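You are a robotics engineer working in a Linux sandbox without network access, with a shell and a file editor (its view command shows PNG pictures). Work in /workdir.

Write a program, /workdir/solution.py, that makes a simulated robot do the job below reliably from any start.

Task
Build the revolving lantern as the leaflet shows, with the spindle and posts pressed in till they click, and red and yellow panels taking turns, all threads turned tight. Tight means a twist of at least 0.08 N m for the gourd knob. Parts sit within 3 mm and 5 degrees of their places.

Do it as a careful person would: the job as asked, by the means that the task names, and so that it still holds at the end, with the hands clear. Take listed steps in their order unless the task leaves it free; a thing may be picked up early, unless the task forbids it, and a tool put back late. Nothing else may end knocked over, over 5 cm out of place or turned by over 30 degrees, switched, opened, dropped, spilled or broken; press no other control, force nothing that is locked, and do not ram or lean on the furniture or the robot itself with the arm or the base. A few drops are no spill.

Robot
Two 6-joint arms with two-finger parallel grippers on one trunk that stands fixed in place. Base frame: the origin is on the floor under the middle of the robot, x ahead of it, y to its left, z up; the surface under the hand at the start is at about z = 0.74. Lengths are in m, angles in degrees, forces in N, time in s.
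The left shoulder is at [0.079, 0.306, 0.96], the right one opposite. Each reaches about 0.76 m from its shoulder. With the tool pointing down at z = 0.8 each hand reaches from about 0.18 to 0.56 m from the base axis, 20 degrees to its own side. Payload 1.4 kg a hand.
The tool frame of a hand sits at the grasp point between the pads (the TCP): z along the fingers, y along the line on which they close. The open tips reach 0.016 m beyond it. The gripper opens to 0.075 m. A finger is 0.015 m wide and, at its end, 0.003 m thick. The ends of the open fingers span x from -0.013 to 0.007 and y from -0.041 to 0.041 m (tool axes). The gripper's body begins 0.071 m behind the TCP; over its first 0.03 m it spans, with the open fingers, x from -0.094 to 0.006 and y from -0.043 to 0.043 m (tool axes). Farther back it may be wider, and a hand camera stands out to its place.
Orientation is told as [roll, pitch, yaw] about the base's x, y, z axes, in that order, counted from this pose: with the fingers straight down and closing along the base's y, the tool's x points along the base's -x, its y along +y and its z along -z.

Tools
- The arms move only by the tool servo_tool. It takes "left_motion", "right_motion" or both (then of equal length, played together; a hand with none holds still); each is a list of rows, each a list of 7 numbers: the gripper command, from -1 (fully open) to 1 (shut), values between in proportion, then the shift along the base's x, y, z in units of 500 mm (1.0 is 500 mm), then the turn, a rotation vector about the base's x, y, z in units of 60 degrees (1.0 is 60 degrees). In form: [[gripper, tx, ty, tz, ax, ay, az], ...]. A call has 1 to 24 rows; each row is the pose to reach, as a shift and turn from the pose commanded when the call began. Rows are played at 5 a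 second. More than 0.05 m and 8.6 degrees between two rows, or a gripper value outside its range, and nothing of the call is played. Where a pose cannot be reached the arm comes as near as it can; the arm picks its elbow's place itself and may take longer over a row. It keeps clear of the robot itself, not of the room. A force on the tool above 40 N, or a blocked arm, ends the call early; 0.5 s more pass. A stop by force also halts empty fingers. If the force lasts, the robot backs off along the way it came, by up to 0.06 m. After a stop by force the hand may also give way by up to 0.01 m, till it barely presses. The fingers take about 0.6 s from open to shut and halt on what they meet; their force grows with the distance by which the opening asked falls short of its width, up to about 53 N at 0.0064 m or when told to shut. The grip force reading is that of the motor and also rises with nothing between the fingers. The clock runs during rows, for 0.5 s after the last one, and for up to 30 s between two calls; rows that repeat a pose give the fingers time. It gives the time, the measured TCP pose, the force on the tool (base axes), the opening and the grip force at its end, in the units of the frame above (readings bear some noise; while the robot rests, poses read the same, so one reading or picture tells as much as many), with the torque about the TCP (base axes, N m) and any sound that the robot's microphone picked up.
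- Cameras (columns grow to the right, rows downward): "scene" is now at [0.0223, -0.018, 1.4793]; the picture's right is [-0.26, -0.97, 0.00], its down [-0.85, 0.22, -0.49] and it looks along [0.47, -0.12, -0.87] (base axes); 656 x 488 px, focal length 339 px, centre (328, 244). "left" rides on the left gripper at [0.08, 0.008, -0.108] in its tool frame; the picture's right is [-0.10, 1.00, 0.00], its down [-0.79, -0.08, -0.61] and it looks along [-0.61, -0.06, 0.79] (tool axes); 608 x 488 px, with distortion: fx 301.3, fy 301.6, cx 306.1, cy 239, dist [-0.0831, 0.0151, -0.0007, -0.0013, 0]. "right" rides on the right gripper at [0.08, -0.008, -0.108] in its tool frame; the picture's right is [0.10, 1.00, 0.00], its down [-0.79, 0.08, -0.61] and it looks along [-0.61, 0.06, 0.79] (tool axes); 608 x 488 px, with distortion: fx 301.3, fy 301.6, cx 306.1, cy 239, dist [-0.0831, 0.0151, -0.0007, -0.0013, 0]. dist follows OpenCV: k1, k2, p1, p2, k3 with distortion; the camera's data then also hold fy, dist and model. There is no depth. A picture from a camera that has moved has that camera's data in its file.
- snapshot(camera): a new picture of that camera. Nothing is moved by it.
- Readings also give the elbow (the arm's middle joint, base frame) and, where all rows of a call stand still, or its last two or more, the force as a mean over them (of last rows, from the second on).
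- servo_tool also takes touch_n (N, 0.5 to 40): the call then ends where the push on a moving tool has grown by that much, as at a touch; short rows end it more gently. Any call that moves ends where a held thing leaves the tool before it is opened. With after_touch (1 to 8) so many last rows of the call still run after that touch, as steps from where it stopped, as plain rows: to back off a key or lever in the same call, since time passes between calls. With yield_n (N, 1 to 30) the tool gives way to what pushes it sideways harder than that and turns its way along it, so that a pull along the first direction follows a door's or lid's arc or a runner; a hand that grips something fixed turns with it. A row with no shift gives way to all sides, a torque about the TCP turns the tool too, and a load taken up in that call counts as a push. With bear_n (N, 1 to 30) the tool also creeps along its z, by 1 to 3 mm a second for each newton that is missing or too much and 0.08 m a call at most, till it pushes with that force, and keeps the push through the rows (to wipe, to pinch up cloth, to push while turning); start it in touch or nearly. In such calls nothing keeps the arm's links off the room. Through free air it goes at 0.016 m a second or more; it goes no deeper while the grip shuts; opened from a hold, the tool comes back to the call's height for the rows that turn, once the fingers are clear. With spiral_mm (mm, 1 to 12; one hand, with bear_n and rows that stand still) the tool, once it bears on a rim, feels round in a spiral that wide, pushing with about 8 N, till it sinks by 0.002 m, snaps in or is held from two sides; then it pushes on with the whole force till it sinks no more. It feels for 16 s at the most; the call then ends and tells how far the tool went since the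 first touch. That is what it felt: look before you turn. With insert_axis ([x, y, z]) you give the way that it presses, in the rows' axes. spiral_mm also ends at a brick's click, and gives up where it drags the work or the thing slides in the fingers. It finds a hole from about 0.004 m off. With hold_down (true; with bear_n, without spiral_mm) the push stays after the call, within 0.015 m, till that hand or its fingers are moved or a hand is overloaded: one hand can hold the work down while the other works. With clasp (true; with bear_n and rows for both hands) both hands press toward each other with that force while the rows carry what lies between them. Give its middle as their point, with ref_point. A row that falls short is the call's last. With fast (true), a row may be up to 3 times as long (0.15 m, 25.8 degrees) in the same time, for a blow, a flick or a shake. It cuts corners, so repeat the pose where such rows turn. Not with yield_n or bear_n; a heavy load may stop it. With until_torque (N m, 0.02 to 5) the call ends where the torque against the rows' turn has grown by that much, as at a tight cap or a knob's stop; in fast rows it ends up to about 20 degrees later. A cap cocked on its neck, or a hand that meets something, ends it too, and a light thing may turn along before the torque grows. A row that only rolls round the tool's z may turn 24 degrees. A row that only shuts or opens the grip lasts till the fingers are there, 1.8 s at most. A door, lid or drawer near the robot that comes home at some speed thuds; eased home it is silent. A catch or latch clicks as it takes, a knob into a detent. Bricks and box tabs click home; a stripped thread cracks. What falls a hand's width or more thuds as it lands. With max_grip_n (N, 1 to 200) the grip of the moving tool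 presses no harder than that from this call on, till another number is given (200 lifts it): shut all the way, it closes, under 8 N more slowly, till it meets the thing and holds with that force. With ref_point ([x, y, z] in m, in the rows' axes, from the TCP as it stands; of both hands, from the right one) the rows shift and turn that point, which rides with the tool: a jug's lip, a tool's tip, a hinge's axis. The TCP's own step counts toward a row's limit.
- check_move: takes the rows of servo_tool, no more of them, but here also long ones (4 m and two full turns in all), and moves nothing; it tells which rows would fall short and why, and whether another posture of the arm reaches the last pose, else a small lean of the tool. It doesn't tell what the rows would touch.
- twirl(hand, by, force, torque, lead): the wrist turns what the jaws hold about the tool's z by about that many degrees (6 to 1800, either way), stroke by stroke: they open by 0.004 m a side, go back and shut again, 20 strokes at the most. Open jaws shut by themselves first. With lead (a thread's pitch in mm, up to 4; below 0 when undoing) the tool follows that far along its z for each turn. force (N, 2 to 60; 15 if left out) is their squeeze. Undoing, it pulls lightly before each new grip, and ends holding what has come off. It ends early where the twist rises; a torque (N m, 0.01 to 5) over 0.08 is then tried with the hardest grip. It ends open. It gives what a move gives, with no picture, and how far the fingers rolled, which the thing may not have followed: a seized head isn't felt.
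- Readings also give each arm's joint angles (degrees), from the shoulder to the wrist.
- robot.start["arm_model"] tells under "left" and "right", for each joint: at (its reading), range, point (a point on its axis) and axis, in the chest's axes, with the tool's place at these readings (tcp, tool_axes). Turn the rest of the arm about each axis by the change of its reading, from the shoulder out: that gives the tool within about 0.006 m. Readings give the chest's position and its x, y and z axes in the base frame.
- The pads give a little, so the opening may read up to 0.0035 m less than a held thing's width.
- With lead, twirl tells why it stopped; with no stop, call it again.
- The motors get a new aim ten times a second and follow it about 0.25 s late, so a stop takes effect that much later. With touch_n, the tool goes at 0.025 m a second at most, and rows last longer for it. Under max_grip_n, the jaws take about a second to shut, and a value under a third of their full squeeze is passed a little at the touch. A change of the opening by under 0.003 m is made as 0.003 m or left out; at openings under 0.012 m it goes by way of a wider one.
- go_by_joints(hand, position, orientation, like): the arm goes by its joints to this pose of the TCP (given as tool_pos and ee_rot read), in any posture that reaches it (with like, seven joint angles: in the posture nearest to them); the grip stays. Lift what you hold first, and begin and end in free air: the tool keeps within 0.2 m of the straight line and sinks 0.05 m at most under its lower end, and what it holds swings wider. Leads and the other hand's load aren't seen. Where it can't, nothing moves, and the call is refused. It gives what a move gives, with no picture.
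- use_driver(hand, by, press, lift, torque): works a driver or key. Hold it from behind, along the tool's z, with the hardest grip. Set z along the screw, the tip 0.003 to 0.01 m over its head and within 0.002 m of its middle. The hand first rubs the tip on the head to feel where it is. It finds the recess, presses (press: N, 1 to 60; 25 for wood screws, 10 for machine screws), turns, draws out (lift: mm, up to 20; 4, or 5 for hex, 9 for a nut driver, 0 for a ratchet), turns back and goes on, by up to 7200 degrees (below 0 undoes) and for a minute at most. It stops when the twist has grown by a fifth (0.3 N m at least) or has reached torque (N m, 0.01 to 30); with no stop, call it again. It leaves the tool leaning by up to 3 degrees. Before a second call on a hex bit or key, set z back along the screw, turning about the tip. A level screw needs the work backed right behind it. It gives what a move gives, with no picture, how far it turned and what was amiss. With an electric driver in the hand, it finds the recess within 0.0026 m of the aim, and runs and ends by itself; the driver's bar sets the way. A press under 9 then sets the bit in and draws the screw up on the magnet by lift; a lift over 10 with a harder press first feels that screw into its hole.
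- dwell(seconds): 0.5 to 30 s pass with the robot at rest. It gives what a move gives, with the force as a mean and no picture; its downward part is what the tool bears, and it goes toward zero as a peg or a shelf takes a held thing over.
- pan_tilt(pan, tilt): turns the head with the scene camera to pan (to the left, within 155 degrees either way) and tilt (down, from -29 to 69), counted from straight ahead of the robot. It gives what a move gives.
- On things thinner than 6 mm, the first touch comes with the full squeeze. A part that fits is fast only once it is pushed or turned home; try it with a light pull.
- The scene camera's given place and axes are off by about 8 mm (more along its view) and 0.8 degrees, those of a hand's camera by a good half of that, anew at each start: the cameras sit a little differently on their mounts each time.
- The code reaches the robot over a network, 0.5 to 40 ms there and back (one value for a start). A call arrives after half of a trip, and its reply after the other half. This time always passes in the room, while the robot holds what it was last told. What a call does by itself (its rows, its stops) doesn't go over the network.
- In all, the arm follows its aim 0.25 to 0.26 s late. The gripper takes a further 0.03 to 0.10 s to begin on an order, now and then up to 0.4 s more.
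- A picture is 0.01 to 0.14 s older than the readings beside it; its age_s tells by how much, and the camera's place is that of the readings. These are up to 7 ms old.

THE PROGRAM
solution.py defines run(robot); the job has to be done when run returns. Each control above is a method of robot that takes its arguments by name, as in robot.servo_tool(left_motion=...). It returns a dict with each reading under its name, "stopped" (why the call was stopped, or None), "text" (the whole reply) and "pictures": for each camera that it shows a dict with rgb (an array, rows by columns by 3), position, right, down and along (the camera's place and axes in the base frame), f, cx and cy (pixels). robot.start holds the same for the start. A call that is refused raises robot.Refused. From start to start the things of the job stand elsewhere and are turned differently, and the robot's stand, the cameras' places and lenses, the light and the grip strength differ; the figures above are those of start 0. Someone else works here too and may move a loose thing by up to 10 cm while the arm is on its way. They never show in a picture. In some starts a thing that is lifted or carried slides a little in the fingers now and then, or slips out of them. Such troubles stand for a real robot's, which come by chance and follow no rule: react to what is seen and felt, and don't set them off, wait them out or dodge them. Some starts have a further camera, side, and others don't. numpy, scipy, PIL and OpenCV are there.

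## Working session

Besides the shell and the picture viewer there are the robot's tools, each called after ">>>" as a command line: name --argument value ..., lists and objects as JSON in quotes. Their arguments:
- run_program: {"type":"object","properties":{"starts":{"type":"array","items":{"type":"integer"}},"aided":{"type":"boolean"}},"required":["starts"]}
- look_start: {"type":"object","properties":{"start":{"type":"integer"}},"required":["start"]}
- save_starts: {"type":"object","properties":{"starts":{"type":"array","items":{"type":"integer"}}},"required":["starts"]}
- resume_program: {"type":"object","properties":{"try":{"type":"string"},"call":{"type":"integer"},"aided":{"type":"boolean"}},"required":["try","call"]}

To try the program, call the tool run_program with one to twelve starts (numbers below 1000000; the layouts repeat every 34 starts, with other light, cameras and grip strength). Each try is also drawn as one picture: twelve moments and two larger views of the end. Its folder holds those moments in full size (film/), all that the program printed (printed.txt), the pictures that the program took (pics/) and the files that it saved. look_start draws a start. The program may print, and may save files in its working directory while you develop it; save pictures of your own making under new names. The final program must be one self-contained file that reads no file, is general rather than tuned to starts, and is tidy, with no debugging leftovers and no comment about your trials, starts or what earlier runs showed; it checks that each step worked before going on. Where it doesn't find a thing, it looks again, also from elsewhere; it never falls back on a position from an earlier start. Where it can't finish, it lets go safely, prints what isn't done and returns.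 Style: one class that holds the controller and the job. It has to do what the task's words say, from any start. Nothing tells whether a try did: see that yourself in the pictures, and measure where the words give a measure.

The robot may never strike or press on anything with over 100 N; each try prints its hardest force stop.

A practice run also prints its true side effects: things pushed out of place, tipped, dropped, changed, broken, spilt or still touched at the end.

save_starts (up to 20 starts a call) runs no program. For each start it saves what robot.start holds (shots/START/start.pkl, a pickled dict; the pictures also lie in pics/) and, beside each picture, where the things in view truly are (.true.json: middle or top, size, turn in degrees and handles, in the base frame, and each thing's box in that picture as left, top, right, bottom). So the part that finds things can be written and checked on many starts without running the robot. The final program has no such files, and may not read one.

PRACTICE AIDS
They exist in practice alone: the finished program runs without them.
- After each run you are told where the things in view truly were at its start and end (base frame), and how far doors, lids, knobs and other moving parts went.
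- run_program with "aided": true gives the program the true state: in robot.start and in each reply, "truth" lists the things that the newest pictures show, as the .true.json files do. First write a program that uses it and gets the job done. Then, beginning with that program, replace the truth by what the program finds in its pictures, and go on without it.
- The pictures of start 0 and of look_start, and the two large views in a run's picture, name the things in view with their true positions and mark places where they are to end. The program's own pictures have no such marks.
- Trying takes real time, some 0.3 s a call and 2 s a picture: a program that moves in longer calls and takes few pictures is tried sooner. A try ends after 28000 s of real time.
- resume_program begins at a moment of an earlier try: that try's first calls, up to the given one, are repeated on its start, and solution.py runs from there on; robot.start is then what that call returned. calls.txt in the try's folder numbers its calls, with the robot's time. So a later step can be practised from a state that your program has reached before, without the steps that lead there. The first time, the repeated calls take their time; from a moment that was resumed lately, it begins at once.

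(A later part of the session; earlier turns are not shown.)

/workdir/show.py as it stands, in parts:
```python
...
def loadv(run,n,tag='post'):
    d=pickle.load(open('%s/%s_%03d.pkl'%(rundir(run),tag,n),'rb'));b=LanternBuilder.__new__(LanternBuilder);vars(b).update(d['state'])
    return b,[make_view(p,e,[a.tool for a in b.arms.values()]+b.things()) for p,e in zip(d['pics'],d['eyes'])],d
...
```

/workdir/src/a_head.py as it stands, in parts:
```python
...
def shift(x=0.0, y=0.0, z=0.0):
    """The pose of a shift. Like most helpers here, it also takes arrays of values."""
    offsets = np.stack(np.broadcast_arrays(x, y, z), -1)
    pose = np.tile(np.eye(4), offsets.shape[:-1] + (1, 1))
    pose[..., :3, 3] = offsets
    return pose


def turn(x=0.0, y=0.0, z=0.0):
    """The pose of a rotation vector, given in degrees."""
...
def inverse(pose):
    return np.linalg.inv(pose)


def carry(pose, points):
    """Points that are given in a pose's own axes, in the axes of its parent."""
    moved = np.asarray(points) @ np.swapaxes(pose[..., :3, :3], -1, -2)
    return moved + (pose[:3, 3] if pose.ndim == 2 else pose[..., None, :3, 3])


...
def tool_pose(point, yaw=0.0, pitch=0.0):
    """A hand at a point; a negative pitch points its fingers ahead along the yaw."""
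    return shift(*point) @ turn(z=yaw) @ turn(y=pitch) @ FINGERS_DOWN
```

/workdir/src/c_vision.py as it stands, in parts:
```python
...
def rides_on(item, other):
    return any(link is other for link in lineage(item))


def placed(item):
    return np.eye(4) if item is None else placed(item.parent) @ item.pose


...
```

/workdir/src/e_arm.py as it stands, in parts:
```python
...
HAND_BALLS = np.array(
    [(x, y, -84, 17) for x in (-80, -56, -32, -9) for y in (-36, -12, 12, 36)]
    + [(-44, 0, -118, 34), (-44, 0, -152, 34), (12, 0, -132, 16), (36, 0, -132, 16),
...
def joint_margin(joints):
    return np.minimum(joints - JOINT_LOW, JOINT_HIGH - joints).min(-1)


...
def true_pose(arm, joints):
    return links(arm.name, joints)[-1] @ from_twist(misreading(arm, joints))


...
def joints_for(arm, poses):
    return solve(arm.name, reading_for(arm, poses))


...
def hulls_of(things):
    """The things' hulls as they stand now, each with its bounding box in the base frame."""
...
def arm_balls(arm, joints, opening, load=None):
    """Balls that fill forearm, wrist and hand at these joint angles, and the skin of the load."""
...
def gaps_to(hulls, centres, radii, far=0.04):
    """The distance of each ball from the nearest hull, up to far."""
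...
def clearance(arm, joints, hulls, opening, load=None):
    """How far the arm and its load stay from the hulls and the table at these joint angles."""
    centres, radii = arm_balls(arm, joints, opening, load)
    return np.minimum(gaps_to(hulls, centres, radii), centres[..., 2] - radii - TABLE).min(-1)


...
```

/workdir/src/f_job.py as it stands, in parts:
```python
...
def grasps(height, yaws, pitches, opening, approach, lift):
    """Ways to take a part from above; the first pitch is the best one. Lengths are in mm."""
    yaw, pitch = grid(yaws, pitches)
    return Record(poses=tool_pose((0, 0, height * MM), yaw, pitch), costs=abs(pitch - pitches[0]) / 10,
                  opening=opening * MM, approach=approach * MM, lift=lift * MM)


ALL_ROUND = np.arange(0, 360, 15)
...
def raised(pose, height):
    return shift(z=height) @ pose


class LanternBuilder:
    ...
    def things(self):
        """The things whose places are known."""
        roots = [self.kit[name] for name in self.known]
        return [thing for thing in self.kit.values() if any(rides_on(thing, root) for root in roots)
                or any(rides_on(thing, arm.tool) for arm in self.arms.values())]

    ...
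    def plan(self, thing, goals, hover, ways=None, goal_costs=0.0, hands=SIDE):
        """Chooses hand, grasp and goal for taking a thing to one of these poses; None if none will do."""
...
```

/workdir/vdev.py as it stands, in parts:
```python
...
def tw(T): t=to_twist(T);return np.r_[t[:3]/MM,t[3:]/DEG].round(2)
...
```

```bash
cd /workdir && cat src/f_job.py; cat devrun.py; cat solution.py; cat show.py; cat vdev.py
```

```text
# ---------------------------------------------------------------- the job

LYING = shift(-0.016, 0, 0.014) @ turn(y=90)

# For each thing on the table: the region (x0, x1, y0, y1) and the yaws at which it is looked for.
SEARCH = {
    "base": ((0.2, 0.65, -0.4, 0.35), range(0, 60, 10)),
    "post rack": ((0.35, 0.65, -0.1, 0.6), [0]),
    "panel rack": ((0.35, 0.65, -0.65, 0.05), [0]),
    "crown": ((0.15, 0.7, -0.3, 0.6), range(0, 60, 8)),
    "rotor": ((0.15, 0.75, -0.8, 0.3), [0]),
    "leaflet": ((0.45, 0.85, -0.45, 0.45), range(-32, 33, 4)),
    "ring": ((0.15, 0.8, -0.8, 0.3), range(0, 120, 20)),
    "knob": ((0.15, 0.8, -0.8, 0.3), range(0, 360, 30)),
}


def grasps(height, yaws, pitches, opening, approach, lift):
    """Ways to take a part from above; the first pitch is the best one. Lengths are in mm."""
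    yaw, pitch = grid(yaws, pitches)
    return Record(poses=tool_pose((0, 0, height * MM), yaw, pitch), costs=abs(pitch - pitches[0]) / 10,
                  opening=opening * MM, approach=approach * MM, lift=lift * MM)


ALL_ROUND = np.arange(0, 360, 15)
GRASPS = {
    "base": grasps(36.5, ALL_ROUND, (0, -10, -20), 50, 35, 8),
    "spindle": grasps(75, (-30, -15, 0, 15, 30), (-20, -10, -30, -38), 32, 78, 30),
    "ring": grasps(18.5, ALL_ROUND, (18, 22), 75, 45, 30),
    "rotor": grasps(70, ALL_ROUND, (0, -10, -20, -30, 10), 50, 40, 30),
    "post": grasps(128, CORNERS, (-20, -10, -27, -34), 30, 55, 30),
    "panel": grasps(113, (0, 180), (-25, -18, -32, -40), 22, 42, 35),
    "crown": grasps(28, ALL_ROUND, (-10, 0, -20, -30), 56, 48, 30),
    "knob": grasps(20, ALL_ROUND, (0,), 50, 55, 30),
}


def strain(joints):
    """A cost that grows toward the joints' limits, and is infinite close to them."""
    margin = joint_margin(joints)
    return np.where(margin > 3, ((18 - margin).clip(0) / 10) ** 2 + (joints[..., 5] / 100) ** 2, np.inf)


def crowding(room):
    """A cost that grows as the room round the hand shrinks, and is infinite when none is left."""
    return np.where(room > 0.0015, ((0.016 - room).clip(0) / 0.008) ** 2, np.inf)


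def parked(hand):
    return tool_pose((0.2, 0.53 * SIDE[hand], 1.0), 45 * SIDE[hand], -10)


def raised(pose, height):
    return shift(z=height) @ pose


class LanternBuilder:
    """Controls the two arms and does the job."""

    def __init__(self, robot):
        self.robot = robot
        self.arms = {hand: make_arm(hand, robot.start) for hand in SIDE}
        self.kit = make_kit()
        self.known = {"trunk"}
        self.note(robot.start)

    # ------------------------------------------------------------ moving

    def note(self, reply):
        """Takes over the readings of a reply."""
        self.reply = reply
        for hand, arm in self.arms.items():
            arm.width = reply[hand + "_gripper_width"]
            arm.force = np.array(reply[hand + "_ft_force"])
            arm.tool.solids = finger_solids(arm.width)
            set_reading(arm, read_pose(reply, hand))
        return reply

    def servo(self, arm, commands, **options):
        """Plays these commanded poses as rows; returns whether all of them were played."""
        jaws = 1 - 2 * arm.opening / FULL_OPENING
        for first in range(0, len(commands), 24):
            steps = [step_between(arm.command, pose) for pose in commands[first:first + 24]]
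            rows = [[jaws, *(offset / 0.5), *(rotation / 60)] for offset, rotation in steps]
            reply = self.note(self.robot.servo_tool(
                **{arm.name + "_motion": np.array(rows).tolist()}, **options))
            if reply["stopped"] or any("out of reach" in key for key in reply):
                arm.command, arm.sag = arm.read, np.zeros((2, 3))
                return False
            arm.command = commands[first + len(rows) - 1]
        return True

    def move(self, arm, *poses, pace=1.0, rest=0, touching=False, **options):
        """Moves the tool in straight lines through true poses, then rests for some rows.

        Unless something may be touching, what the arm stays behind is taken as its sag.
        """
        commands = [arm.command]
        for pose in poses:
            commands += in_steps(np.array([commands[-1], stepped(reading_for(arm, pose), arm.sag)]), pace)
        done = self.servo(arm, commands[1:] + commands[-1:] * rest, **options)
        if not touching:
            arm.sag += 0.8 * (step_between(arm.read, arm.command) - arm.sag)
        return done

    def travel(self, arm, pose, opening=None, ignore=()):
        """Takes the tool to a pose by a way that keeps clear of everything known."""
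        goal = joints_for(arm, pose)
        widest = max(arm.width, opening or 0)
        route = find_route(arm, goal, self.obstacles(arm, ignore), widest)
        if route is None or joint_margin(goal) < 0:
            raise RuntimeError(f"the {arm.name} hand finds no free way")
        if opening is not None:
            arm.opening = opening
        commands = [arm.command]
        for start, end in zip(route, route[1:]):
            reads = links(arm.name, np.linspace(start, end, 24)[1:])[-1]
            commands += in_steps(np.array(commands[-1:] + [stepped(read, arm.sag) for read in reads]))
        if not self.servo(arm, commands[1:] + commands[-1:]):
            raise RuntimeError(f"the {arm.name} hand was stopped on its way")
        arm.sag += 0.5 * (step_between(arm.read, arm.command) - arm.sag)

    def settle(self, arm, pose, point=(0, 0, 0), tolerance=0.0005, tries=4):
        """Corrects the tool till a point that rides with it stands over its place."""
        for _ in range(tries):
            miss = carry(pose, point) - carry(arm.tool.pose, point)
            if np.hypot(*miss[:2]) < tolerance and abs(miss[2]) < 0.002:
                break
            self.move(arm, pose)

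    def set_jaws(self, arm, opening, **options):
        arm.opening = opening
        self.servo(arm, [arm.command], **options)

    def park(self, arm):
        if np.linalg.norm(step_between(arm.tool.pose, parked(arm.name))[0]) > 0.05:
            self.travel(arm, parked(arm.name))

    def other(self, arm):
        return self.arms["left" if arm.name == "right" else "right"]

    def things(self):
        """The things whose places are known."""
        roots = [self.kit[name] for name in self.known]
        return [thing for thing in self.kit.values() if any(rides_on(thing, root) for root in roots)
                or any(rides_on(thing, arm.tool) for arm in self.arms.values())]

    def obstacles(self, arm, ignore=()):
        other = self.other(arm)
        return arm_hulls(other, other.joints) + hulls_of(
            thing for thing in self.things()
            if not any(rides_on(thing, item) for item in (arm.tool, *ignore)))

    # ------------------------------------------------------------ seeing

    def calibrate(self, arm, picture):
        """Finds how the hand's camera sits, from the fingers in its picture."""
        view = make_view(picture, arm.eye, [arm.tool])
        fit([(view, [arm.tool])], [arm.eye], search=True)
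        return arm.tool.seen > 0.3

    def hand_view(self, arm):
        picture = self.robot.snapshot(camera=arm.name)["pictures"][arm.name]
        return make_view(picture, arm.eye, [each.tool for each in self.arms.values()] + self.things())

    def look(self, arm, *loose, watched=False):
        """Takes a picture with the hand's camera and corrects the arm, its load and the things.

        When watched, the other hand's picture of the same moment is fitted along with it.
        """
        arms = [arm, self.other(arm)] if watched else [arm]
        views = [self.hand_view(each) for each in arms]
        held = [thing for thing in self.things() if rides_on(thing, arm.grip)]
        around = [thing for thing in self.things()
                  if not rides_on(thing, arm.grip) and thing.kind not in ("trunk", "leaflet")]
        movable = [thing for thing in around if thing.parent is None] + list(loose)
        gripped = [arm.grip] if held else []
        free = [each.tool for each in arms] + movable + gripped
        priors = [item.pose.copy() for item in free]
        rough_fit(views[0], around, [arm.tool] + movable)
        if watched:
            rough_fit(views[1], around, [arms[1].tool])
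        if held:
            rough_fit(views[-1], held, gripped)
        covariance = fit([(view, around + held) for view in views], free, priors)
        for k, each in enumerate(arms):
            learn_faults(each, covariance[6 * k:6 * k + 6, 6 * k:6 * k + 6])
        return views

    def viewpoint(self, arm, target, hulls, distances, pitches, across=None):
        """A free tool pose from which the hand's camera sees a point, best across a heading."""
        uniform = np.random.default_rng(0).uniform
        yaw, distance = uniform(-180, 180, 2500), uniform(*distances, 2500)
        poses = tool_pose((0, 0, 0), yaw, uniform(*pitches, 2500))
        sights = np.einsum("nij,nj->ni", poses[:, :3, :3],
                           np.c_[uniform(-0.5, -0.25, 2500), uniform(-0.35, 0.35, 2500), np.ones(2500)])
        sights /= np.linalg.norm(sights, axis=1, keepdims=True)
        eyes = target - distance[:, None] * sights
        poses[:, :3, 3] = eyes - poses[:, :3, :3] @ arm.eye.pose[:3, 3]
        costs = strain(solve(arm.name, poses)) + 10 * distance
        if across is not None:
            costs += 4 * (sights @ turn(z=across)[:3, 0]) ** 2 + 4 * sights[:, 2] ** 2
        best = np.argsort(costs)[:200]
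        joints = joints_for(arm, poses[best])
        lines = np.linspace(eyes[best], target - 0.03 * sights[best], 30, axis=1)
        costs = (costs[best] + strain(joints) + crowding(clearance(arm, joints, hulls, FULL_OPENING) - 0.024)
                 + 3 * (gaps_to(hulls, lines, 0).min(1) < 0))
        return poses[best[costs.argmin()]] if np.isfinite(costs.min()) else None

    def watch(self, arm, pose):
        """Brings the other hand to where it sees from the side what this one will do at a pose."""
        watcher = self.other(arm)
        hulls = hulls_of(self.things())
        for rise in (0, 0.1):
            hulls += arm_hulls(arm, joints_for(arm, raised(pose, rise)))
        target = placed(self.kit["base"])[:3, 3] + 0.1 * UP
        spot = self.viewpoint(watcher, target, hulls, (0.28, 0.48), (-45, 0), heading(pose))
        self.travel(watcher, spot, FULL_OPENING)

    def family(self, root):
        return [root] + [thing for thing in self.kit.values()
                         if thing is not root and rides_on(thing, root)]

    def find(self, view, name):
        """Looks for a thing all over the table in this view; returns whether it was found."""
        thing, (region, yaws) = self.kit[name], SEARCH[name]
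        bodies = self.family(thing)
        lying = name == "knob"
        score = locate(view, bodies, region, list(yaws), LYING if lying else np.eye(4),
                       0.008 if name == "leaflet" else 0.004)
        view.bodies = [body for body in view.bodies if not rides_on(body, thing)] + bodies
        thing.doubt = doubt_of([0.05, 5, 5], [12, 0.02, 0.02]) if lying else 6 * ON_TABLE
        fit([(view, bodies)], [thing], search=name == "leaflet", reaches=(4, 3, 2))
        thing.doubt = thing.doubt / 6
        if score > 0.25 and thing.seen > 0.3:
            self.known.add(name)
            return True
        self.known.discard(name)
        view.bodies = [body for body in view.bodies if not rides_on(body, thing)]
        return False

    def scene_view(self):
        picture = self.robot.snapshot(camera="scene")["pictures"]["scene"]
        eye = frame(camera_pose(picture), doubt=doubt_of([6, 6, 10], 0.6))
        return make_view(picture, eye, self.things())

    def survey(self):
        """Finds the things on the table from the head."""
        for hand, arm in self.arms.items():
            self.calibrate(arm, self.robot.start["pictures"][hand])
            self.travel(arm, parked(hand))
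        view = self.scene_view()
        for name in SEARCH:
            self.find(view, name)
        bodies = [thing for thing in self.things() if thing.kind != "trunk"]
        roots = [thing for thing in bodies if thing.parent is None]
        for thing in roots:
            thing.doubt = 25 * thing.doubt
        fit([(view, bodies)], [view.eye] + roots, reaches=(3, 2, 2))
        for thing in roots:
            thing.doubt = thing.doubt / 25
        return view

    # ------------------------------------------------------------ taking and placing

    def visit_costs(self, arm, poses, height, hulls, opening):
        """What it costs to come down on each of these tool poses from a height."""
        joints = [joints_for(arm, raised(poses, rise)) for rise in (0, height / 3, height)]
        costs = np.maximum(strain(joints[0]), strain(joints[2]))
        able = np.flatnonzero(np.isfinite(costs))
        if len(able):
            room = np.min([clearance(arm, row[able], hulls, opening) for row in joints], 0)
            costs[able] += crowding(room)
        return costs

    def plan(self, thing, goals, hover, ways=None, goal_costs=0.0, hands=SIDE):
        """Chooses hand, grasp and goal for taking a thing to one of these poses; None if none will do."""
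        ways, best = ways or GRASPS[thing.kind], None
        for arm in (self.arms[hand] for hand in hands):
            hulls = hulls_of(item for item in self.things() if not rides_on(item, thing))
            picks = ways.costs + self.visit_costs(arm, placed(thing) @ ways.poses,
                                                  max(ways.approach, ways.lift), hulls, ways.opening)
            grasp, goal = grid(np.flatnonzero(np.isfinite(picks)), np.arange(len(goals)))
            if not len(grasp):
                continue
            places = goals[goal] @ ways.poses[grasp]
            costs = picks[grasp] + np.broadcast_to(goal_costs, len(goals))[goal]
            bound = costs + np.maximum(*(strain(solve(arm.name, raised(places, rise))) for rise in (0, hover)))
            order = np.argsort(bound)[:min(np.isfinite(bound).sum(), 600)]
            for chunk in np.array_split(order, len(order) // 60 + 1):
                if not len(chunk) or (best and bound[chunk[0]] > best.cost - 0.5):
                    break
                total = costs[chunk] + self.visit_costs(arm, places[chunk], hover, hulls, ways.opening)
                if total.min() < (best.cost if best else np.inf):
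                    k = chunk[total.argmin()]
                    best = Record(arm=arm, ways=ways, grasp=ways.poses[grasp[k]], goal=goal[k],
                                  cost=total.min())
        return best

    def take(self, thing, plan):
        """Takes hold of a thing and lifts it."""
        arm, ways = plan.arm, plan.ways
        self.travel(arm, raised(placed(thing) @ plan.grasp, ways.approach), ways.opening)
        loose = [thing] if thing.parent is not None else []
        self.look(arm, *loose)
        goal = placed(thing) @ plan.grasp
        self.settle(arm, raised(goal, ways.approach - 0.008), tolerance=0.0015, tries=2)
        self.move(arm, goal, pace=0.5)
        self.look(arm, *loose)
        self.settle(arm, placed(thing) @ plan.grasp, tolerance=0.001, tries=2)
        self.set_jaws(arm, 0.0)
        arm.grip.pose = np.eye(4)
        hang(thing, arm.grip)
        arm.load = thing
        offset = to_twist(thing.pose @ plan.grasp) * (1, 0, 1, 0, 1, 0)
        thing.pose = from_twist(offset) @ inverse(plan.grasp)
        self.move(arm, raised(arm.tool.pose, ways.lift), pace=0.4, rest=1)

    def tool_for(self, arm, pose):
        """Where the tool stands when its load has this pose."""
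        return pose @ inverse(arm.grip.pose @ arm.load.pose)

    def let_go(self, arm, parent, opening, rise):
        thing = arm.load
        hang(thing, parent)
        arm.load = None
        self.set_jaws(arm, opening)
        self.move(arm, raised(arm.tool.pose, rise), pace=0.7)
"""Development wrapper: logs calls and looks, keeps checkpoints."""
exec(open('/workdir/vdev.py').read())
import traceback
LOG=open('log.txt','w')
def log(*a):
    print(*a,file=LOG);LOG.flush()
class Proxy:
    def __init__(s,robot): s._r=robot;s.start=robot.start;s.Refused=robot.Refused;s.n=0;s.truth=robot.start.get('truth');s.pics=[]
    def __getattr__(s,name):
        def call(**k):
            s.n+=1
            try: r=getattr(s._r,name)(**k)
            except s.Refused as e:
                log('#%d'%s.n,name,'REFUSED',e);raise
            if name=='snapshot': s.truth=r.get('truth');s.pics=s.pics[-1:]+[r['pictures'][k['camera']]];return r
            if name=='check_move': return r
            hs=[h for h in SIDE if h+'_motion' in k or k.get('hand')==h];o=''
            for h in hs:
                rows=k.get(h+'_motion')
                if rows: o+=' %s %drows g%.0f d%s r%s'%(h[0],len(rows),(1-rows[-1][0])*37.5,(np.array(rows[-1][1:4])*500).round(1),(np.array(rows[-1][4:])*60).round(1))
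                o+=' -> %s F%s M%s w%.1f'%((np.array(r[h+'_tool_pos'])*1000).round(1),r[h+'_ft_force'],r[h+'_moment'],r[h+'_gripper_width']*1000)
            ex={a:b for a,b in r.items() if not a.startswith(('left_','right_','chest','head')) and a not in('t','text','truth','pictures') and 'allow' not in a and b is not None}
            log('  #%d t%.1f %s%s'%(s.n,r.get('t',0),'' if name=='servo_tool' else name,o),{a:b for a,b in k.items() if 'motion' not in a} or '',ex or '')
            return r
        return call
class Dev(LanternBuilder):
    def name_of(s,t): return [n for n,x in s.kit.items() if x is t][0]
    def dump(s,tag,view=None):
        st={k:v for k,v in vars(s).items() if k not in('robot','reply')}
        views=view if isinstance(view,list) else [view] if view else []
        pickle.dump(dict(state=st,pics=s.robot.pics[-len(views):] if views else [],truth=s.robot.truth,eyes=[v.eye for v in views],n=s.robot.n),open('%s_%03d.pkl'%(tag,s.robot.n),'wb'))
    def look(s,arm,*a,**k):
        t0=time.process_time();T=arm.tool.pose.copy();G=arm.grip.pose.copy();B={n:placed(t) for n,t in s.kit.items()}
        for t in s.kit.values(): t.total=0
        pre=pickle.dumps({k:v for k,v in vars(s).items() if k not in('robot','reply')});v=super().look(arm,*a,**k)
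        pickle.dump(dict(state=pre,hand=arm.name,loose=[s.name_of(t) for t in a],k=k),open('pre_%03d.pkl'%s.robot.n,'wb'))
        log('LOOK #%d %s %.2fs tool%s'%(s.robot.n,arm.name,time.process_time()-t0,tw(inverse(T)@arm.tool.pose)),'grip%s'%tw(inverse(G)@arm.grip.pose) if arm.load else '',
            ' '.join('%s:%.2f/%d%s'%(n,t.seen,t.total,'(%.1f)'%(1000*np.linalg.norm(t.pose[:3,3]-B[n][:3,3])) if t.parent is None else '') for n,t in s.kit.items() if t.total>10))
        s.dump('post',v)
        return v
    def mark(s,tag):
        log('=== MARK',tag,'call',s.robot.n,'t',s.reply['t']);s.dump('mark_'+tag.replace(' ','_'))
    @classmethod
    def make(cls,robot,resume=None):
        p=Proxy(robot)
        if resume is None: return cls(p)
        s=cls.__new__(cls);d=pickle.load(open(glob.glob('/workdir/runs/'+resume)[0],'rb'));vars(s).update(d['state']);s.robot=p;p.n=d['n']
        if 't' in robot.start: s.note(robot.start)
        return s
def guarded(f):
    def run(robot):
        try: f(robot)
        except Exception:
            log(traceback.format_exc());print(traceback.format_exc()[-600:])
    return run
exec(open('/workdir/devrun.py').read())
@guarded
def run(robot):
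    b=Dev.make(robot);K=b.kit
    v=b.survey();b.dump('post',v);b.mark('survey')
    base=K['base']
    sp=K['spindle'];seats=shift(z=.019)@turn(z=ALL_ROUND)
    p=b.plan(sp,base.pose@seats,.03);log(p.cost,p.arm.name,tw(p.grasp));a=p.arm;seat=seats[p.goal]
    b.watch(a,base.pose@seat@p.grasp);b.look(b.other(a))
    b.travel(a,b.viewpoint(a,placed(sp)[:3,3]+.05*UP,b.obstacles(a),(.28,.4),(-25,0)));b.look(a)
    b.take(sp,p);b.mark('spindle taken')
    b.travel(a,b.tool_for(a,raised(base.pose@seat,.035)));b.look(a,watched=True)
    foot=(a.grip.pose@sp.pose)[:3,3]
    b.settle(a,b.tool_for(a,raised(base.pose@seat,.019)),foot);b.look(a,watched=True)
    b.settle(a,b.tool_for(a,raised(base.pose@seat,.017)),foot);b.mark('spindle hover')
    rel=lambda:log('rel',tw(inverse(base.pose@seat)@placed(sp)))
    for h in (.011,.006,.0):
        b.move(a,b.tool_for(a,raised(base.pose@seat,h)),touching=True);rel()
    goal=reading_for(a,b.tool_for(a,base.pose@seat))
    for F in range(3,31,3):
        goal[2,3]=a.read[2,3]
        b.servo(a,in_steps(np.array([a.command,stepped(pushing(a.name,goal,-F*UP),a.sag)]),.5));rel()
        log('DATA',list(solve(a.name,a.command)),list(a.joints),b.reply['left_ft_force'],b.reply['left_moment'])
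        if 'click' in b.reply['text'] or b.reply['stopped']: break
    log(b.reply['text'][-500:]);b.look(a,watched=True);rel()
    b.move(a,a.tool.pose,pace=.5,touching=True);rel()
    b.let_go(a,base,.032,.08);b.look(a,sp,watched=True);rel();b.mark('spindle')
from vdev import *
def rundir(r): return glob.glob('/workdir/runs/%s*'%r)[0]
def loadv(run,n,tag='post'):
    d=pickle.load(open('%s/%s_%03d.pkl'%(rundir(run),tag,n),'rb'));b=LanternBuilder.__new__(LanternBuilder);vars(b).update(d['state'])
    return b,[make_view(p,e,[a.tool for a in b.arms.values()]+b.things()) for p,e in zip(d['pics'],d['eyes'])],d
def replay(run,n):
    d=pickle.load(open('%s/post_%03d.pkl'%(rundir(run),n),'rb'));p=pickle.load(open('%s/pre_%03d.pkl'%(rundir(run),n),'rb'))
    b=LanternBuilder.__new__(LanternBuilder);vars(b).update(pickle.loads(p['state']));pics=list(d['pics'])
    b.robot=Record(snapshot=lambda camera:{'pictures':{camera:pics.pop(0)}});a=b.arms[p['hand']]
    return b,a,lambda:b.look(a,*[b.kit[n] for n in p['loose']],**p['k'])
if __name__=='__main__':
    ims=[];opt=dict(s=1,box=None,cols=3,raw=0,tag='post',only=None,at=None,m=25);opt.update(eval('dict(%s)'%(sys.argv[3] if len(sys.argv)>3 else '')))
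    for n in eval(sys.argv[2]):
        b,vs,d=loadv(sys.argv[1],n,opt['tag'])
        for k,v in enumerate(vs):
            if opt['only'] not in(None,k): continue
            box=opt['box'] if not opt['at'] else around(v,b.kit[opt['at']],opt['m'])
            im=draw(v,[] if opt['raw'] else v.bodies,opt['s'],box,v.eye.parent is not None);cv2.putText(im,str(n),(5,20),0,.6,(255,255,0),2);ims.append(im)
    sheet(ims,opt['cols'])
import glob,pickle,json,time,os,sys
for _f in sorted(glob.glob('/workdir/src/[a-z]_*.py')):
    exec(compile(open(_f).read(),_f,'exec'))
from PIL import Image,ImageDraw
np.set_printoptions(precision=3,suppress=True,linewidth=170)
def tw(T): t=to_twist(T);return np.r_[t[:3]/MM,t[3:]/DEG].round(2)
def draw(view,bodies,s=2,box=None,rot=True):
    im=cv2.resize(view.rgb.astype('u1'),None,fx=s,fy=s,interpolation=cv2.INTER_CUBIC)
    e=trace(view,bodies,2.5) if bodies else None
    if e is not None and len(e.pixels):
        g,w=match(view,e,2);o=np.linalg.norm(g-e.pixels,axis=1)
        for p,oo,ww in zip(e.pixels,o,w):
            c=(0,255,0) if ww>.3 and abs(oo)<.7 else (255,255,0) if ww>.3 else (255,0,255)
            q=np.round((p+.5)*s-.5).astype(int)
            if 0<=q[0]<im.shape[1]-1 and 0<=q[1]<im.shape[0]-1: im[q[1]:q[1]+(s>2)+1,q[0]:q[0]+(s>2)+1]=c
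    if box is not None:
        box=np.maximum(np.array(box),0).astype(int);im=im[box[1]*s:box[3]*s,box[0]*s:box[2]*s]
    return (im[::-1,::-1] if rot else im).copy()
def around(view,body,m=12):
    p=pixels_of(view,carry(placed(body),np.concatenate([s.corners for s in body.solids])))
    return np.r_[p.min(0)-m,p.max(0)+m]
def sheet(ims,cols=2,out='/workdir/v/m.png'):
    h=max(i.shape[0] for i in ims);w=max(i.shape[1] for i in ims)
    M=np.zeros((h*((len(ims)+cols-1)//cols),w*cols,3),'u1')
    for k,i in enumerate(ims): M[k//cols*h:k//cols*h+i.shape[0],k%cols*w:k%cols*w+i.shape[1]]=i
    Image.fromarray(M).save(out)
def shape_fit2(P,keys,items,iters=3,reach=2.5,prior=3.0,spacing=3):
    """items: (sights, free, priors); sights: (view, body, make)"""
    P=dict(P);P0=dict(P)
    for it in range(iters):
        cache={}
        def get(make):
            if make not in cache:
                S=make(P);ed=lambda S:np.concatenate([s.corners[s.edges] for s in S if s.traced]);A=ed(S)
                cache[make]=S,A,np.stack([(ed(make({**P,k:P[k]+.05}))-A)/.05 for k in keys],-1)
            return cache[make]
        H=np.eye(len(keys))/prior**2;g=np.array([(P0[k]-P[k])/prior**2 for k in keys]);res=[]
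        for sights,free,pri in items:
            for view,body,make in sights:
                if make: body.solids=get(make)[0]
            for _ in range(2):
                found=[];mk=[]
                for view,body,make in sights:
                    e=trace(view,[body],spacing)
                    if len(e.pixels)<5: continue
                    found.append((view,e,*match(view,e,reach)));mk.append(make)
                adjust(found,free,pri,reach/2.5)
            st=block_diag(*[inverse(f.doubt) for f in free])
            dr=np.concatenate([to_twist(inverse(p)@f.pose) for p,f in zip(pri,free)])
            Hpp=st.copy();Hps=np.zeros((len(st),len(keys)));gp=-st@dr
            for (view,e,goal,w),make in zip(found,mk):
                px,Jp=edge_rows(view,e,free);Js=np.zeros((len(px),len(keys)))
                if make:
                    S,A,dA=get(make)
                    d=A[:,1]-A[:,0];L=(d*d).sum(1)+1e-14
                    t=(((e.points[:,None]-A[:,0])*d).sum(2)/L).clip(0,1)
                    j=np.linalg.norm(e.points[:,None]-A[:,0]-t[...,None]*d,axis=2).argmin(1);t=t[np.arange(len(j)),j][:,None,None]
                    dP=dA[j,0]*(1-t)+dA[j,1]*t
                    loose=frame(np.eye(4),e.bodies[0]);e2=Record(**{**vars(e),'bodies':[loose]})
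                    Js=np.einsum('ni,nik->nk',edge_rows(view,e2,[loose])[1][:,:3],dP)
                miss=((goal-px)*e.normals).sum(1);w=w/(1+(miss/(reach/2.5))**2)**2/1.2**2
                Hpp+=Jp.T@(Jp*w[:,None]);Hps+=Jp.T@(Js*w[:,None]);gp+=Jp.T@(w*miss)
                H+=Js.T@(Js*w[:,None]);g+=Js.T@(w*miss);res.append(miss[w>.1])
            H-=Hps.T@np.linalg.solve(Hpp,Hps);g-=Hps.T@np.linalg.solve(Hpp,gp)
        for k,x in zip(keys,np.linalg.solve(H,g)): P[k]+=x
    sd=np.sqrt(np.diag(np.linalg.inv(H)));res=np.concatenate(res)
    print('rms %.3f n %d'%(res.std(),len(res)),' '.join('%s=%.2f(%.2f)'%(k,P[k],s) for k,s in zip(keys,sd)))
    for sights,_,_ in items:
        for v,b,make in sights:
            if make: b.solids=make(P)
    return P
```

```bash
cd /workdir && ls runs runs/008_start5 && cat runs/008_start5/log.txt && cat runs/007_start5/log.txt | cut -c1-260 | tail -60
```

```text
runs:
003_start0
004_start5
005_start1
005_start8
007_start5
008_start5

runs/008_start5:
calls.txt
film
film.png
log.txt
mark_survey_003.pkl
pics
post_003.pkl
printed.txt
solution.py
  #1 t2.1  l 7rows g75 d[-83.2  97.4  -1.5] r[ 3.  -9.7 44.8] -> [198.4 530.3 998.6] F[-1.7, -2.7, -3.1] M[0.04, -0.05, 0.04] w75.2  
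  #2 t4.0  r 7rows g75 d[-35.7 -39.2   4. ] r[ -3.1  -9.9 -44.6] -> [ 200.8 -530.   998.8] F[-3.2, 2.7, -1.7] M[0.01, -0.08, 0.03] w75.2  
=== MARK survey call 3 t 4.0
Traceback (most recent call last):
  File "<string>", line 52, in run
  File "solution.py", line 8, in run
    p=b.plan(sp,base.pose@seats,.03);log(p.cost,p.arm.name,tw(p.grasp));a=p.arm;seat=seats[p.goal]
                                         ^^^^^^
AttributeError: 'NoneType' object has no attribute 'cost'

=== MARK spindle hover call 41 t 45.9
  #42 t46.9  l 1rows g0 d[ 0.1 -0.1 -2.9] r[0. 0. 0.] -> [ 311.9 -130.6  866.4] F[-4.9, 6.6, -0.6] M[-0.03, -0.01, -0.01] w10.0  
rel [-0.28 -0.3  15.86 -0.06 -0.08  0.19]
  #43 t47.6  l 1rows g0 d[ 0.1 -0.1 -2.9] r[0. 0. 0.] -> [ 312.2 -130.9  864. ] F[0.0, -0.8, 0.5] M[0.02, 0.0, 0.0] w10.0  
rel [ 0.06 -0.69 13.44 -0.14 -0.14  0.28]
  #44 t48.3  l 1rows g0 d[ 0.1 -0.1 -2.9] r[0. 0. 0.] -> [ 312.4 -131.1  861.9] F[0.9, 0.7, 0.6] M[0.0, -0.03, -0.04] w10.0  
rel [ 0.23 -0.86 11.33 -0.15 -0.14  0.28]
  #45 t49.0  l 1rows g0 d[ 0.1 -0.1 -2.9] r[0. 0. 0.] -> [ 311.6 -131.8  857.8] F[2.5, -3.6, 1.2] M[0.06, 0.0, -0.05] w10.0  
rel [-0.61 -1.34  7.23 -0.15 -0.14  0.18]
  #46 t49.7  l 1rows g0 d[ 0.1 -0.1 -2.9] r[ 0. -0.  0.] -> [ 313.2 -130.8  854.4] F[1.6, -2.9, 0.2] M[0.01, 0.02, 0.0] w10.0  
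rel [ 1.04 -0.49  3.86 -0.15 -0.14  0.28]
  #47 t50.5  l 1rows g0 d[ 0.1 -0.1 -2.9] r[ 0. -0.  0.] -> [ 312.5 -131.7  852.6] F[0.5, 0.6, -0.4] M[-0.02, -0.02, 0.0] w10.0  
rel [ 0.35 -1.36  2.02 -0.24 -0.2   0.28]
  #48 t51.2  l 1rows g0 d[ 0.1 -0.1 -2.9] r[ 0. -0.  0.] -> [ 312.4 -132.2  850.2] F[0.2, 0.1, 1.2] M[0.0, -0.03, 0.02] w10.0  
rel [ 0.13 -1.66 -0.36 -0.15 -0.15  0.28]
  #49 t51.9  l 1rows g0 d[ 0.1 -0.1 -2.9] r[ 0. -0.  0.] -> [ 313.2 -131.8  849.8] F[1.8, -1.4, 4.3] M[0.07, 0.0, 0.03] w10.0  
rel [ 0.94 -1.37 -0.75 -0.15 -0.14  0.28]
  #50 t52.8  l 1rows g0 d[ 0.1 -0.1 -2.9] r[ 0. -0.  0.] -> [ 312.7 -131.7  849.5] F[-3.4, 4.9, 2.7] M[-0.01, -0.05, -0.03] w10.0  
rel [ 0.41 -1.38 -1.07 -0.29 -0.11  0.27]
  #51 t53.5  l 1rows g0 d[ 0.1 -0.1 -2.9] r[ 0. -0.  0.] -> [ 312.7 -131.8  849.7] F[0.6, -1.5, 4.4] M[0.08, 0.0, -0.03] w10.0  
rel [ 0.48 -1.61 -0.89 -0.38 -0.16  0.26]
  #52 t54.2  l 1rows g0 d[ 0.1 -0.1 -2.9] r[ 0. -0.  0.] -> [ 312.7 -131.9  849.6] F[0.9, -2.4, 6.2] M[0.08, 0.01, 0.0] w10.0  
rel [ 0.47 -1.7  -1.   -0.38 -0.16  0.26]
  #53 t55.0  l 1rows g0 d[ 0.1 -0.1 -2.9] r[ 0. -0.  0.] -> [ 313.3 -133.3  849.3] F[2.3, -3.9, 5.2] M[0.1, -0.04, 0.0] w10.4  
rel [ 1.06 -3.71 -1.41 -0.77 -0.28  0.24]
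  #54 t55.7  l 1rows g0 d[ 0.1 -0.1 -2.9] r[ 0. -0.  0.] -> [ 314.5 -135.3  848.9] F[0.1, -1.2, 7.1] M[0.08, 0.01, 0.0] w10.4  
rel [ 2.24 -6.51 -1.96 -1.25 -0.45  0.21]
  #55 t56.4  l 1rows g0 d[ 0.1 -0.1 -2.9] r[ 0. -0.  0.] -> [ 315.2 -136.4  848.9] F[2.2, -2.4, 6.9] M[0.07, 0.0, 0.01] w10.4  
rel [ 3.1  -8.16 -2.07 -1.59 -0.67  0.3 ]
  #56 t57.1  l 1rows g0 d[ 0.1 -0.1 -2.9] r[ 0. -0.  0.] -> [ 314.8 -138.1  849. ] F[3.2, -5.0, 8.3] M[0.08, 0.06, -0.01] w10.4  
rel [  2.69 -10.34  -2.08  -1.99  -0.79   0.18]
  #57 t57.8  l 1rows g0 d[ 0.1 -0.1 -2.9] r[ 0. -0.  0.] -> [ 316.8 -139.8  848.4] F[-0.3, -0.1, 7.0] M[0.09, 0.02, -0.03] w10.4  
rel [  4.76 -13.06  -2.82  -2.55  -1.02   0.25]
t: 57.8
left_tool_pos: [0.3168, -0.1398, 0.8484]
left_ee_rot: [-2.1, -15.4, -51.6]
left_ft_force: [-0.3, -0.1, 7.0]
left_moment: [0.09, 0.02, -0.03]
left_gripper_width: 0.0104
left_gripper_force: 50.8
left_joint angles: [59.1, 54.8, 0.0, 53.7, 56.0, 89.9, 7.2]
left_elbow: [0.181, 0.098, 1.112]
right_tool_pos: [0.1913, -0.5345, 1.0007]
right_ee_rot: [1.3, -7.9, -45.3]
right_ft_force: [0.0, 0.3, -0.2]
right_moment: [0.01, -0.01, -0.04]
right_gripper_width: 0.05
right_gripper_force: 0.0
right_joint angles: [-60.4, 1.9, 0.0, 97.1, 73.6, 86.7, -14.9]
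right_elbow: [0.0738, -0.3249, 1.224]
left joints allow a turn about the tool's z of: [130.0, -110.0]
chest position: [0.0001, -0.0, 0.9599]
chest axes: [[1.0, 0.0, 0.0001], [0.0, 1.0, 0.0], [-0.0001, 0.0, 1.0]]
head pan, tilt: [-10.2, 66.9]
LOOK #58 left 0.18s tool[-0.77  0.5  -1.66 -0.08 -0.08  0.01] grip[-0.17 -0.13 -0.67  0.09 -0.01 -0.01] base:0.88/646(0.3) rotor:0.92/49(0.2) panel rack:0.50/40(0.4) ring:0.71/34(0.4) knob:0.98/46(0.2) spindle:0.41/106 panel 1:0.48/27 panel 2:0.00/22
rel [  5.64 -13.32  -0.35  -2.63  -1.04   0.17]
  #59 t59.4  l 1rows g32 d[0. 0. 0.] r[0. 0. 0.] -> [ 316.2 -138.6  849.9] F[-0.3, 1.7, 0.1] M[0.05, 0.01, -0.01] w32.4  
  #60 t60.5  l 3rows g32 d[-0.2  2.1 80.7] r[-0.1 -0.1  0. ] -> [ 312.9 -131.5  906. ] F[-2.3, 5.2, -1.5] M[-0.03, -0.02, 0.02] w32.4  
LOOK #61 left 0.14s tool[ 1.16 -0.3   0.32  0.06  0.01  0.06]  base:0.86/573(0.3) rotor:0.96/75(0.5) panel rack:0.62/48(2.4) knob:0.98/42(0.3) spindle:0.06/89 panel 1:0.40/35 panel 2:0.35/48 panel 3:0.62/40 panel 4:0.54/65
=== MARK spindle call 61 t 60.5
```

View /workdir/start0/pics/000_scene.png

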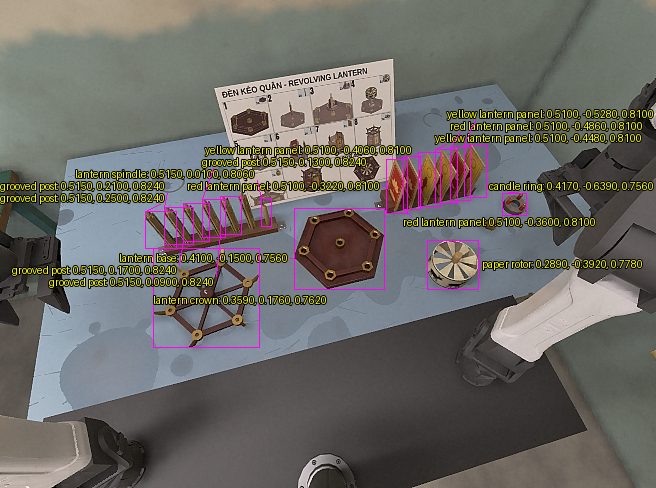

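```bash
cd /workdir && cat > t19.py <<'E'
from show import *
b,vs,d=loadv('008',3)
K=b.kit;sp=K['spindle'];ways=GRASPS['spindle']
for n in b.known: print(n,tw(K[n].pose))
for arm in b.arms.values():
    hulls=hulls_of(i for i in b.things() if not rides_on(i,sp))
    P=placed(sp)@ways.poses
    for rise in (0,.026,.078):
        J=joints_for(arm,raised(P,rise))
        print(arm.name,rise,joint_margin(J).round(0),(clearance(arm,J,hulls,ways.opening)*1000).round(0))
    G=K['base'].pose@shift(z=.019)@turn(z=ALL_ROUND)@ways.poses[8]
    J=joints_for(arm,G);print(joint_margin(J).round(0),(clearance(arm,J,hulls,ways.opening)*1000).round(0))
E
python t19.py
```

```text
post rack [468.68 248.93 740.    -0.     0.01   0.59]
rotor [ 357.58 -236.07  740.     -0.      0.     -0.14]
knob [ 258.14 -405.38  754.     42.19   82.64  -42.19]
trunk [0. 0. 0. 0. 0. 0.]
crown [278.35 268.45 740.     0.     0.    19.97]
ring [ 360.59 -489.84  740.     -0.     -0.     42.07]
base [366.61 -31.65 740.01   0.     0.    30.44]
leaflet [624.03 -75.83 740.01  -0.    -0.    -1.39]
panel rack [ 469.76 -305.81  739.99    0.      0.      0.93]
left 0 [58. 41. 68. 58. 58. 41. 68. 58. 56. 40. 70. 61. 52. 39. 66. 63. 47. 37. 57. 55.] [-18.  -7. -11. -13. -11. -15. -11.  -9. -10. -14.  -8.  -5.  -9. -11.  -6.  -5.  -9. -13.  -8.  -9.]
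left 0.026 [53. 36. 70. 60. 53. 36. 70. 60. 51. 35. 67. 63. 47. 34. 61. 63. 42. 32. 52. 55.] [-7. -1. -9. -8. -5. -5. -5. -5. -4. -2. -2. -0. -2. -5. -1. -0. -5. -6. -4. -2.]
left 0.078 [43. 26. 59. 66. 43. 26. 59. 66. 41. 25. 56. 68. 37. 24. 50. 61. 32. 22. 41. 49.] [14. 13. 12. 10. 11. 10. 12. 11. 10. 10. 10. 10.  9.  9. 10.  9.  8.  7.  7.  7.]
[ 32.  23.   7.  -8. -23. -37. -51. -60. -46. -32. -18.  -3.  13.  27.  35.  41.  47.  51.  54.  54.  53.  50.  45.  39.] [40. 40. 40. 40. 40. 40. 40. 40. 40. 40. 40. 40. 40. 40. 40. 40. 40. 40. 40. 40. 40. 40. 40. 40.]
right 0 [-11. -11. -11. -11. -11. -11. -11. -11. -11. -11. -11.  15. -11. -11.   5.  30. -11. -11.  15.  37.] [28. 27. 21. 18. 20. 27.  9.  2. 11. 26. -1. -5.  4. 14. -6. -5. -5.  5. -8. -9.]
right 0.026 [-11. -11. -11. -11. -11. -11. -11. -11. -11. -11. -11.  10. -11. -11. -11.  27. -11. -11.  10.  35.] [39. 40. 34. 30. 33. 40. 22. 11. 26. 37.  7. -0. 14. 25. -1. -0.  6. 18. -4. -2.]
right 0.078 [-11. -11. -11. -11. -11. -11. -11. -11. -11. -11. -11. -11. -11. -11. -11.  16. -11. -11. -11.  26.] [40. 40. 40. 40. 40. 40. 40. 34. 40. 40. 30. 13. 40. 40. 18.  9. 37. 40. 11.  7.]
[ 59.  60.  58.  55.  51.  45.  37.  21.   5. -10. -24. -38. -52. -58. -44. -31. -16.  -1.  14.  30.  42.  48.  53.  57.] [40. 40. 40. 40. 40. 40. 40. 40. 40. 40. 40. 40. 40. 40. 40. 40. 40. 40. 40. 40. 40. 40. 40. 40.]
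```

```bash
cd /workdir && python - <<'E'
import re
s=open('src/e_arm.py').read()
s=s.replace("[(x, y, -84, 17) for x in (-80, -56, -32, -9) for y in (-36, -12, 12, 36)]","[(x, y, -85, 16) for x in (-80, -62, -44, -26, -8) for y in (-31, -10, 10, 31)]")
open('src/e_arm.py','w').write(s)
s=open('src/f_job.py').read()
s=s.replace('"spindle": grasps(75, (-30, -15, 0, 15, 30), (-20, -10, -30, -38), 32, 78, 30)','"spindle": grasps(88, (-30, -15, 0, 15, 30), (-25, -18, -32, -38), 30, 62, 30)')
open('src/f_job.py','w').write(s)
E
sed -i 's/(0,.026,.078)/(0,.02,.062)/' t19.py; python t19.py | grep left
```

```text
left 0 [64. 52. 66. 59. 64. 52. 66. 59. 61. 50. 69. 62. 56. 47. 66. 63. 49. 43. 56. 55.] [-12. -11.  -9. -11.  -7.  -7.  -8.  -4.  -5.  -6.  -3.  -3.  -4.  -4.  -4.  -4.  -8.  -7.  -6.  -3.]
left 0.02 [60. 48. 68. 61. 60. 48. 68. 61. 57. 47. 68. 63. 53. 43. 62. 63. 46. 39. 52. 55.] [-6. -5. -8. -7. -3. -3. -1. -1.  1.  1.  2.  2.  1.  0.  1.  2. -2. -4.  1.  2.]
left 0.062 [52. 40. 63. 65. 51. 40. 63. 66. 49. 38. 60. 68. 44. 35. 53. 61. 37. 31. 44. 50.] [12. 13. 11. 10. 11. 11. 11. 11. 11. 11. 11. 11. 10. 10. 10. 10.  8.  8.  8.  8.]
```

```bash
cd /workdir && cat > t19.py <<'E'
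from show import *
b,vs,d=loadv('008',3)
K=b.kit;sp=K['spindle'];ways=GRASPS['spindle']
arm=b.arms['left']
hulls=hulls_of(i for i in b.things() if not rides_on(i,sp))
P=placed(sp)@ways.poses[8]
print(tw(P),tw(placed(K['post 1'])),tw(placed(sp)))
c,r=arm_balls(arm,joints_for(arm,P),.03)
g=gaps_to(hulls,c,r)
for i in np.argsort(g)[:6]: print(i,g[i]*1000,carry(inverse(P),c[i])*1000,r[i],c[i])
print(tw(inverse(P)@true_pose(arm,joints_for(arm,P))))
E
python t19.py
```

```text
[469.92 128.94 832.    -0.79 155.01   0.18] [469.5  168.94 746.    -0.     0.01   0.59] [469.91 128.94 744.    -0.     0.01   0.59]
67 -4.575617776450858 [-16.61  28.65 -54.  ] 0.008450000000000001 [0.462 0.158 0.888]
57 -2.245761725670408 [-13.693  25.812 -40.   ] 0.007129156908665106 [0.465 0.155 0.874]
56 -1.123493089802528 [-26.826  25.812 -40.   ] 0.007129156908665106 [0.477 0.155 0.88 ]
66 -0.39477829689554994 [-32.07  28.65 -54.  ] 0.008450000000000001 [0.476 0.158 0.894]
47 1.7549493559155276 [ -9.758  22.737 -27.   ] 0.00569824355971897 [0.467 0.152 0.861]
46 2.6953354709711848 [-19.595  22.737 -27.   ] 0.00569824355971897 [0.476 0.152 0.865]
[-0. -0. -0.  0. -0. -0.]
```

```bash
cd /workdir && python - <<'E'
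s=open('src/f_job.py').read()
s=s.replace('"spindle": grasps(88, (-30, -15, 0, 15, 30), (-25, -18, -32, -38), 30, 62, 30)','"spindle": grasps(109, (-30, -15, 0, 15, 30), (-22, -15, -30, -38), 21, 45, 30)')
s=s.replace("""    return Record(poses=tool_pose((0, 0, height * MM), yaw, pitch), costs=abs(pitch - pitches[0]) / 10,
""","""    poses = tool_pose((0, 0, height * MM), yaw, pitch) @ shift((-pitch / 6).clip(0, 5) * MM)
    return Record(poses=poses, costs=abs(pitch - pitches[0]) / 10,
""")
open('src/f_job.py','w').write(s)
E
cat > t19.py <<'E'
from show import *
b,vs,d=loadv('008',3)
K=b.kit;sp=K['spindle']
p=b.plan(sp,K['base'].pose@shift(z=.019)@turn(z=ALL_ROUND),.03);print(p.cost,p.arm.name,tw(p.grasp),p.goal)
E
python t19.py
```

```text
2.0340407520019075 left [ -3.28  -0.88 107.63 -20.64 156.79   4.01] 18
```

>>> run_program --starts '[5]' --aided true

```text
start 5: the program ran to its end; ended at 44 s after 46 calls; force stops 0; side effects: none; picture: runs/009_start5/film.png
truly, at the start (base frame, m): lantern base middle [0.36, -0.05, 0.756], turned -90.0 degrees; candle ring middle [0.35, -0.508, 0.756], turned 12.0 degrees; paper rotor middle [0.349, -0.254, 0.778], turned 176.0 degrees; red lantern panel middle [0.46, -0.222, 0.81], turned 0.0 degrees; yellow lantern panel middle [0.46, -0.306, 0.81], turned 0.0 degrees; red lantern panel middle [0.46, -0.26, 0.81], turned 0.0 degrees; yellow lantern panel middle [0.46, -0.348, 0.81], turned 0.0 degrees; red lantern panel middle [0.46, -0.386, 0.81], turned 0.0 degrees; yellow lantern panel middle [0.46, -0.428, 0.81], turned 0.0 degrees; lantern crown middle [0.275, 0.251, 0.762], turned -101.0 degrees; lantern spindle middle [0.465, 0.11, 0.806], turned -90.0 degrees; grooved post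 middle [0.465, 0.35, 0.824], turned -90.0 degrees; grooved post middle [0.465, 0.31, 0.824], turned -90.0 degrees; grooved post middle [0.465, 0.27, 0.824], turned -90.0 degrees; grooved post middle [0.465, 0.23, 0.824], turned -90.0 degrees; grooved post middle [0.465, 0.19, 0.824], turned -90.0 degrees
truly, at the end (base frame, m): lantern base middle [0.36, -0.05, 0.756], turned -90.0 degrees; candle ring middle [0.35, -0.508, 0.756], turned 12.0 degrees; paper rotor middle [0.349, -0.254, 0.778], turned 176.0 degrees; red lantern panel middle [0.46, -0.222, 0.81], turned 0.0 degrees; yellow lantern panel middle [0.46, -0.306, 0.81], turned 0.0 degrees; red lantern panel middle [0.46, -0.26, 0.81], turned 0.0 degrees; yellow lantern panel middle [0.46, -0.348, 0.81], turned 0.0 degrees; red lantern panel middle [0.46, -0.386, 0.81], turned 0.0 degrees; yellow lantern panel middle [0.46, -0.428, 0.81], turned 0.0 degrees; lantern crown middle [0.275, 0.251, 0.762], turned -101.0 degrees; lantern spindle middle [0.36, -0.05, 0.822], turned -150.0 degrees; grooved post middle [0.465, 0.35, 0.824], turned -90.0 degrees; grooved post middle [0.465, 0.31, 0.824], turned -90.0 degrees; grooved post middle [0.465, 0.27, 0.824], turned -90.0 degrees; grooved post middle [0.465, 0.23, 0.824], turned -90.0 degrees; grooved post middle [0.465, 0.19, 0.824], turned -90.0 degrees
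```

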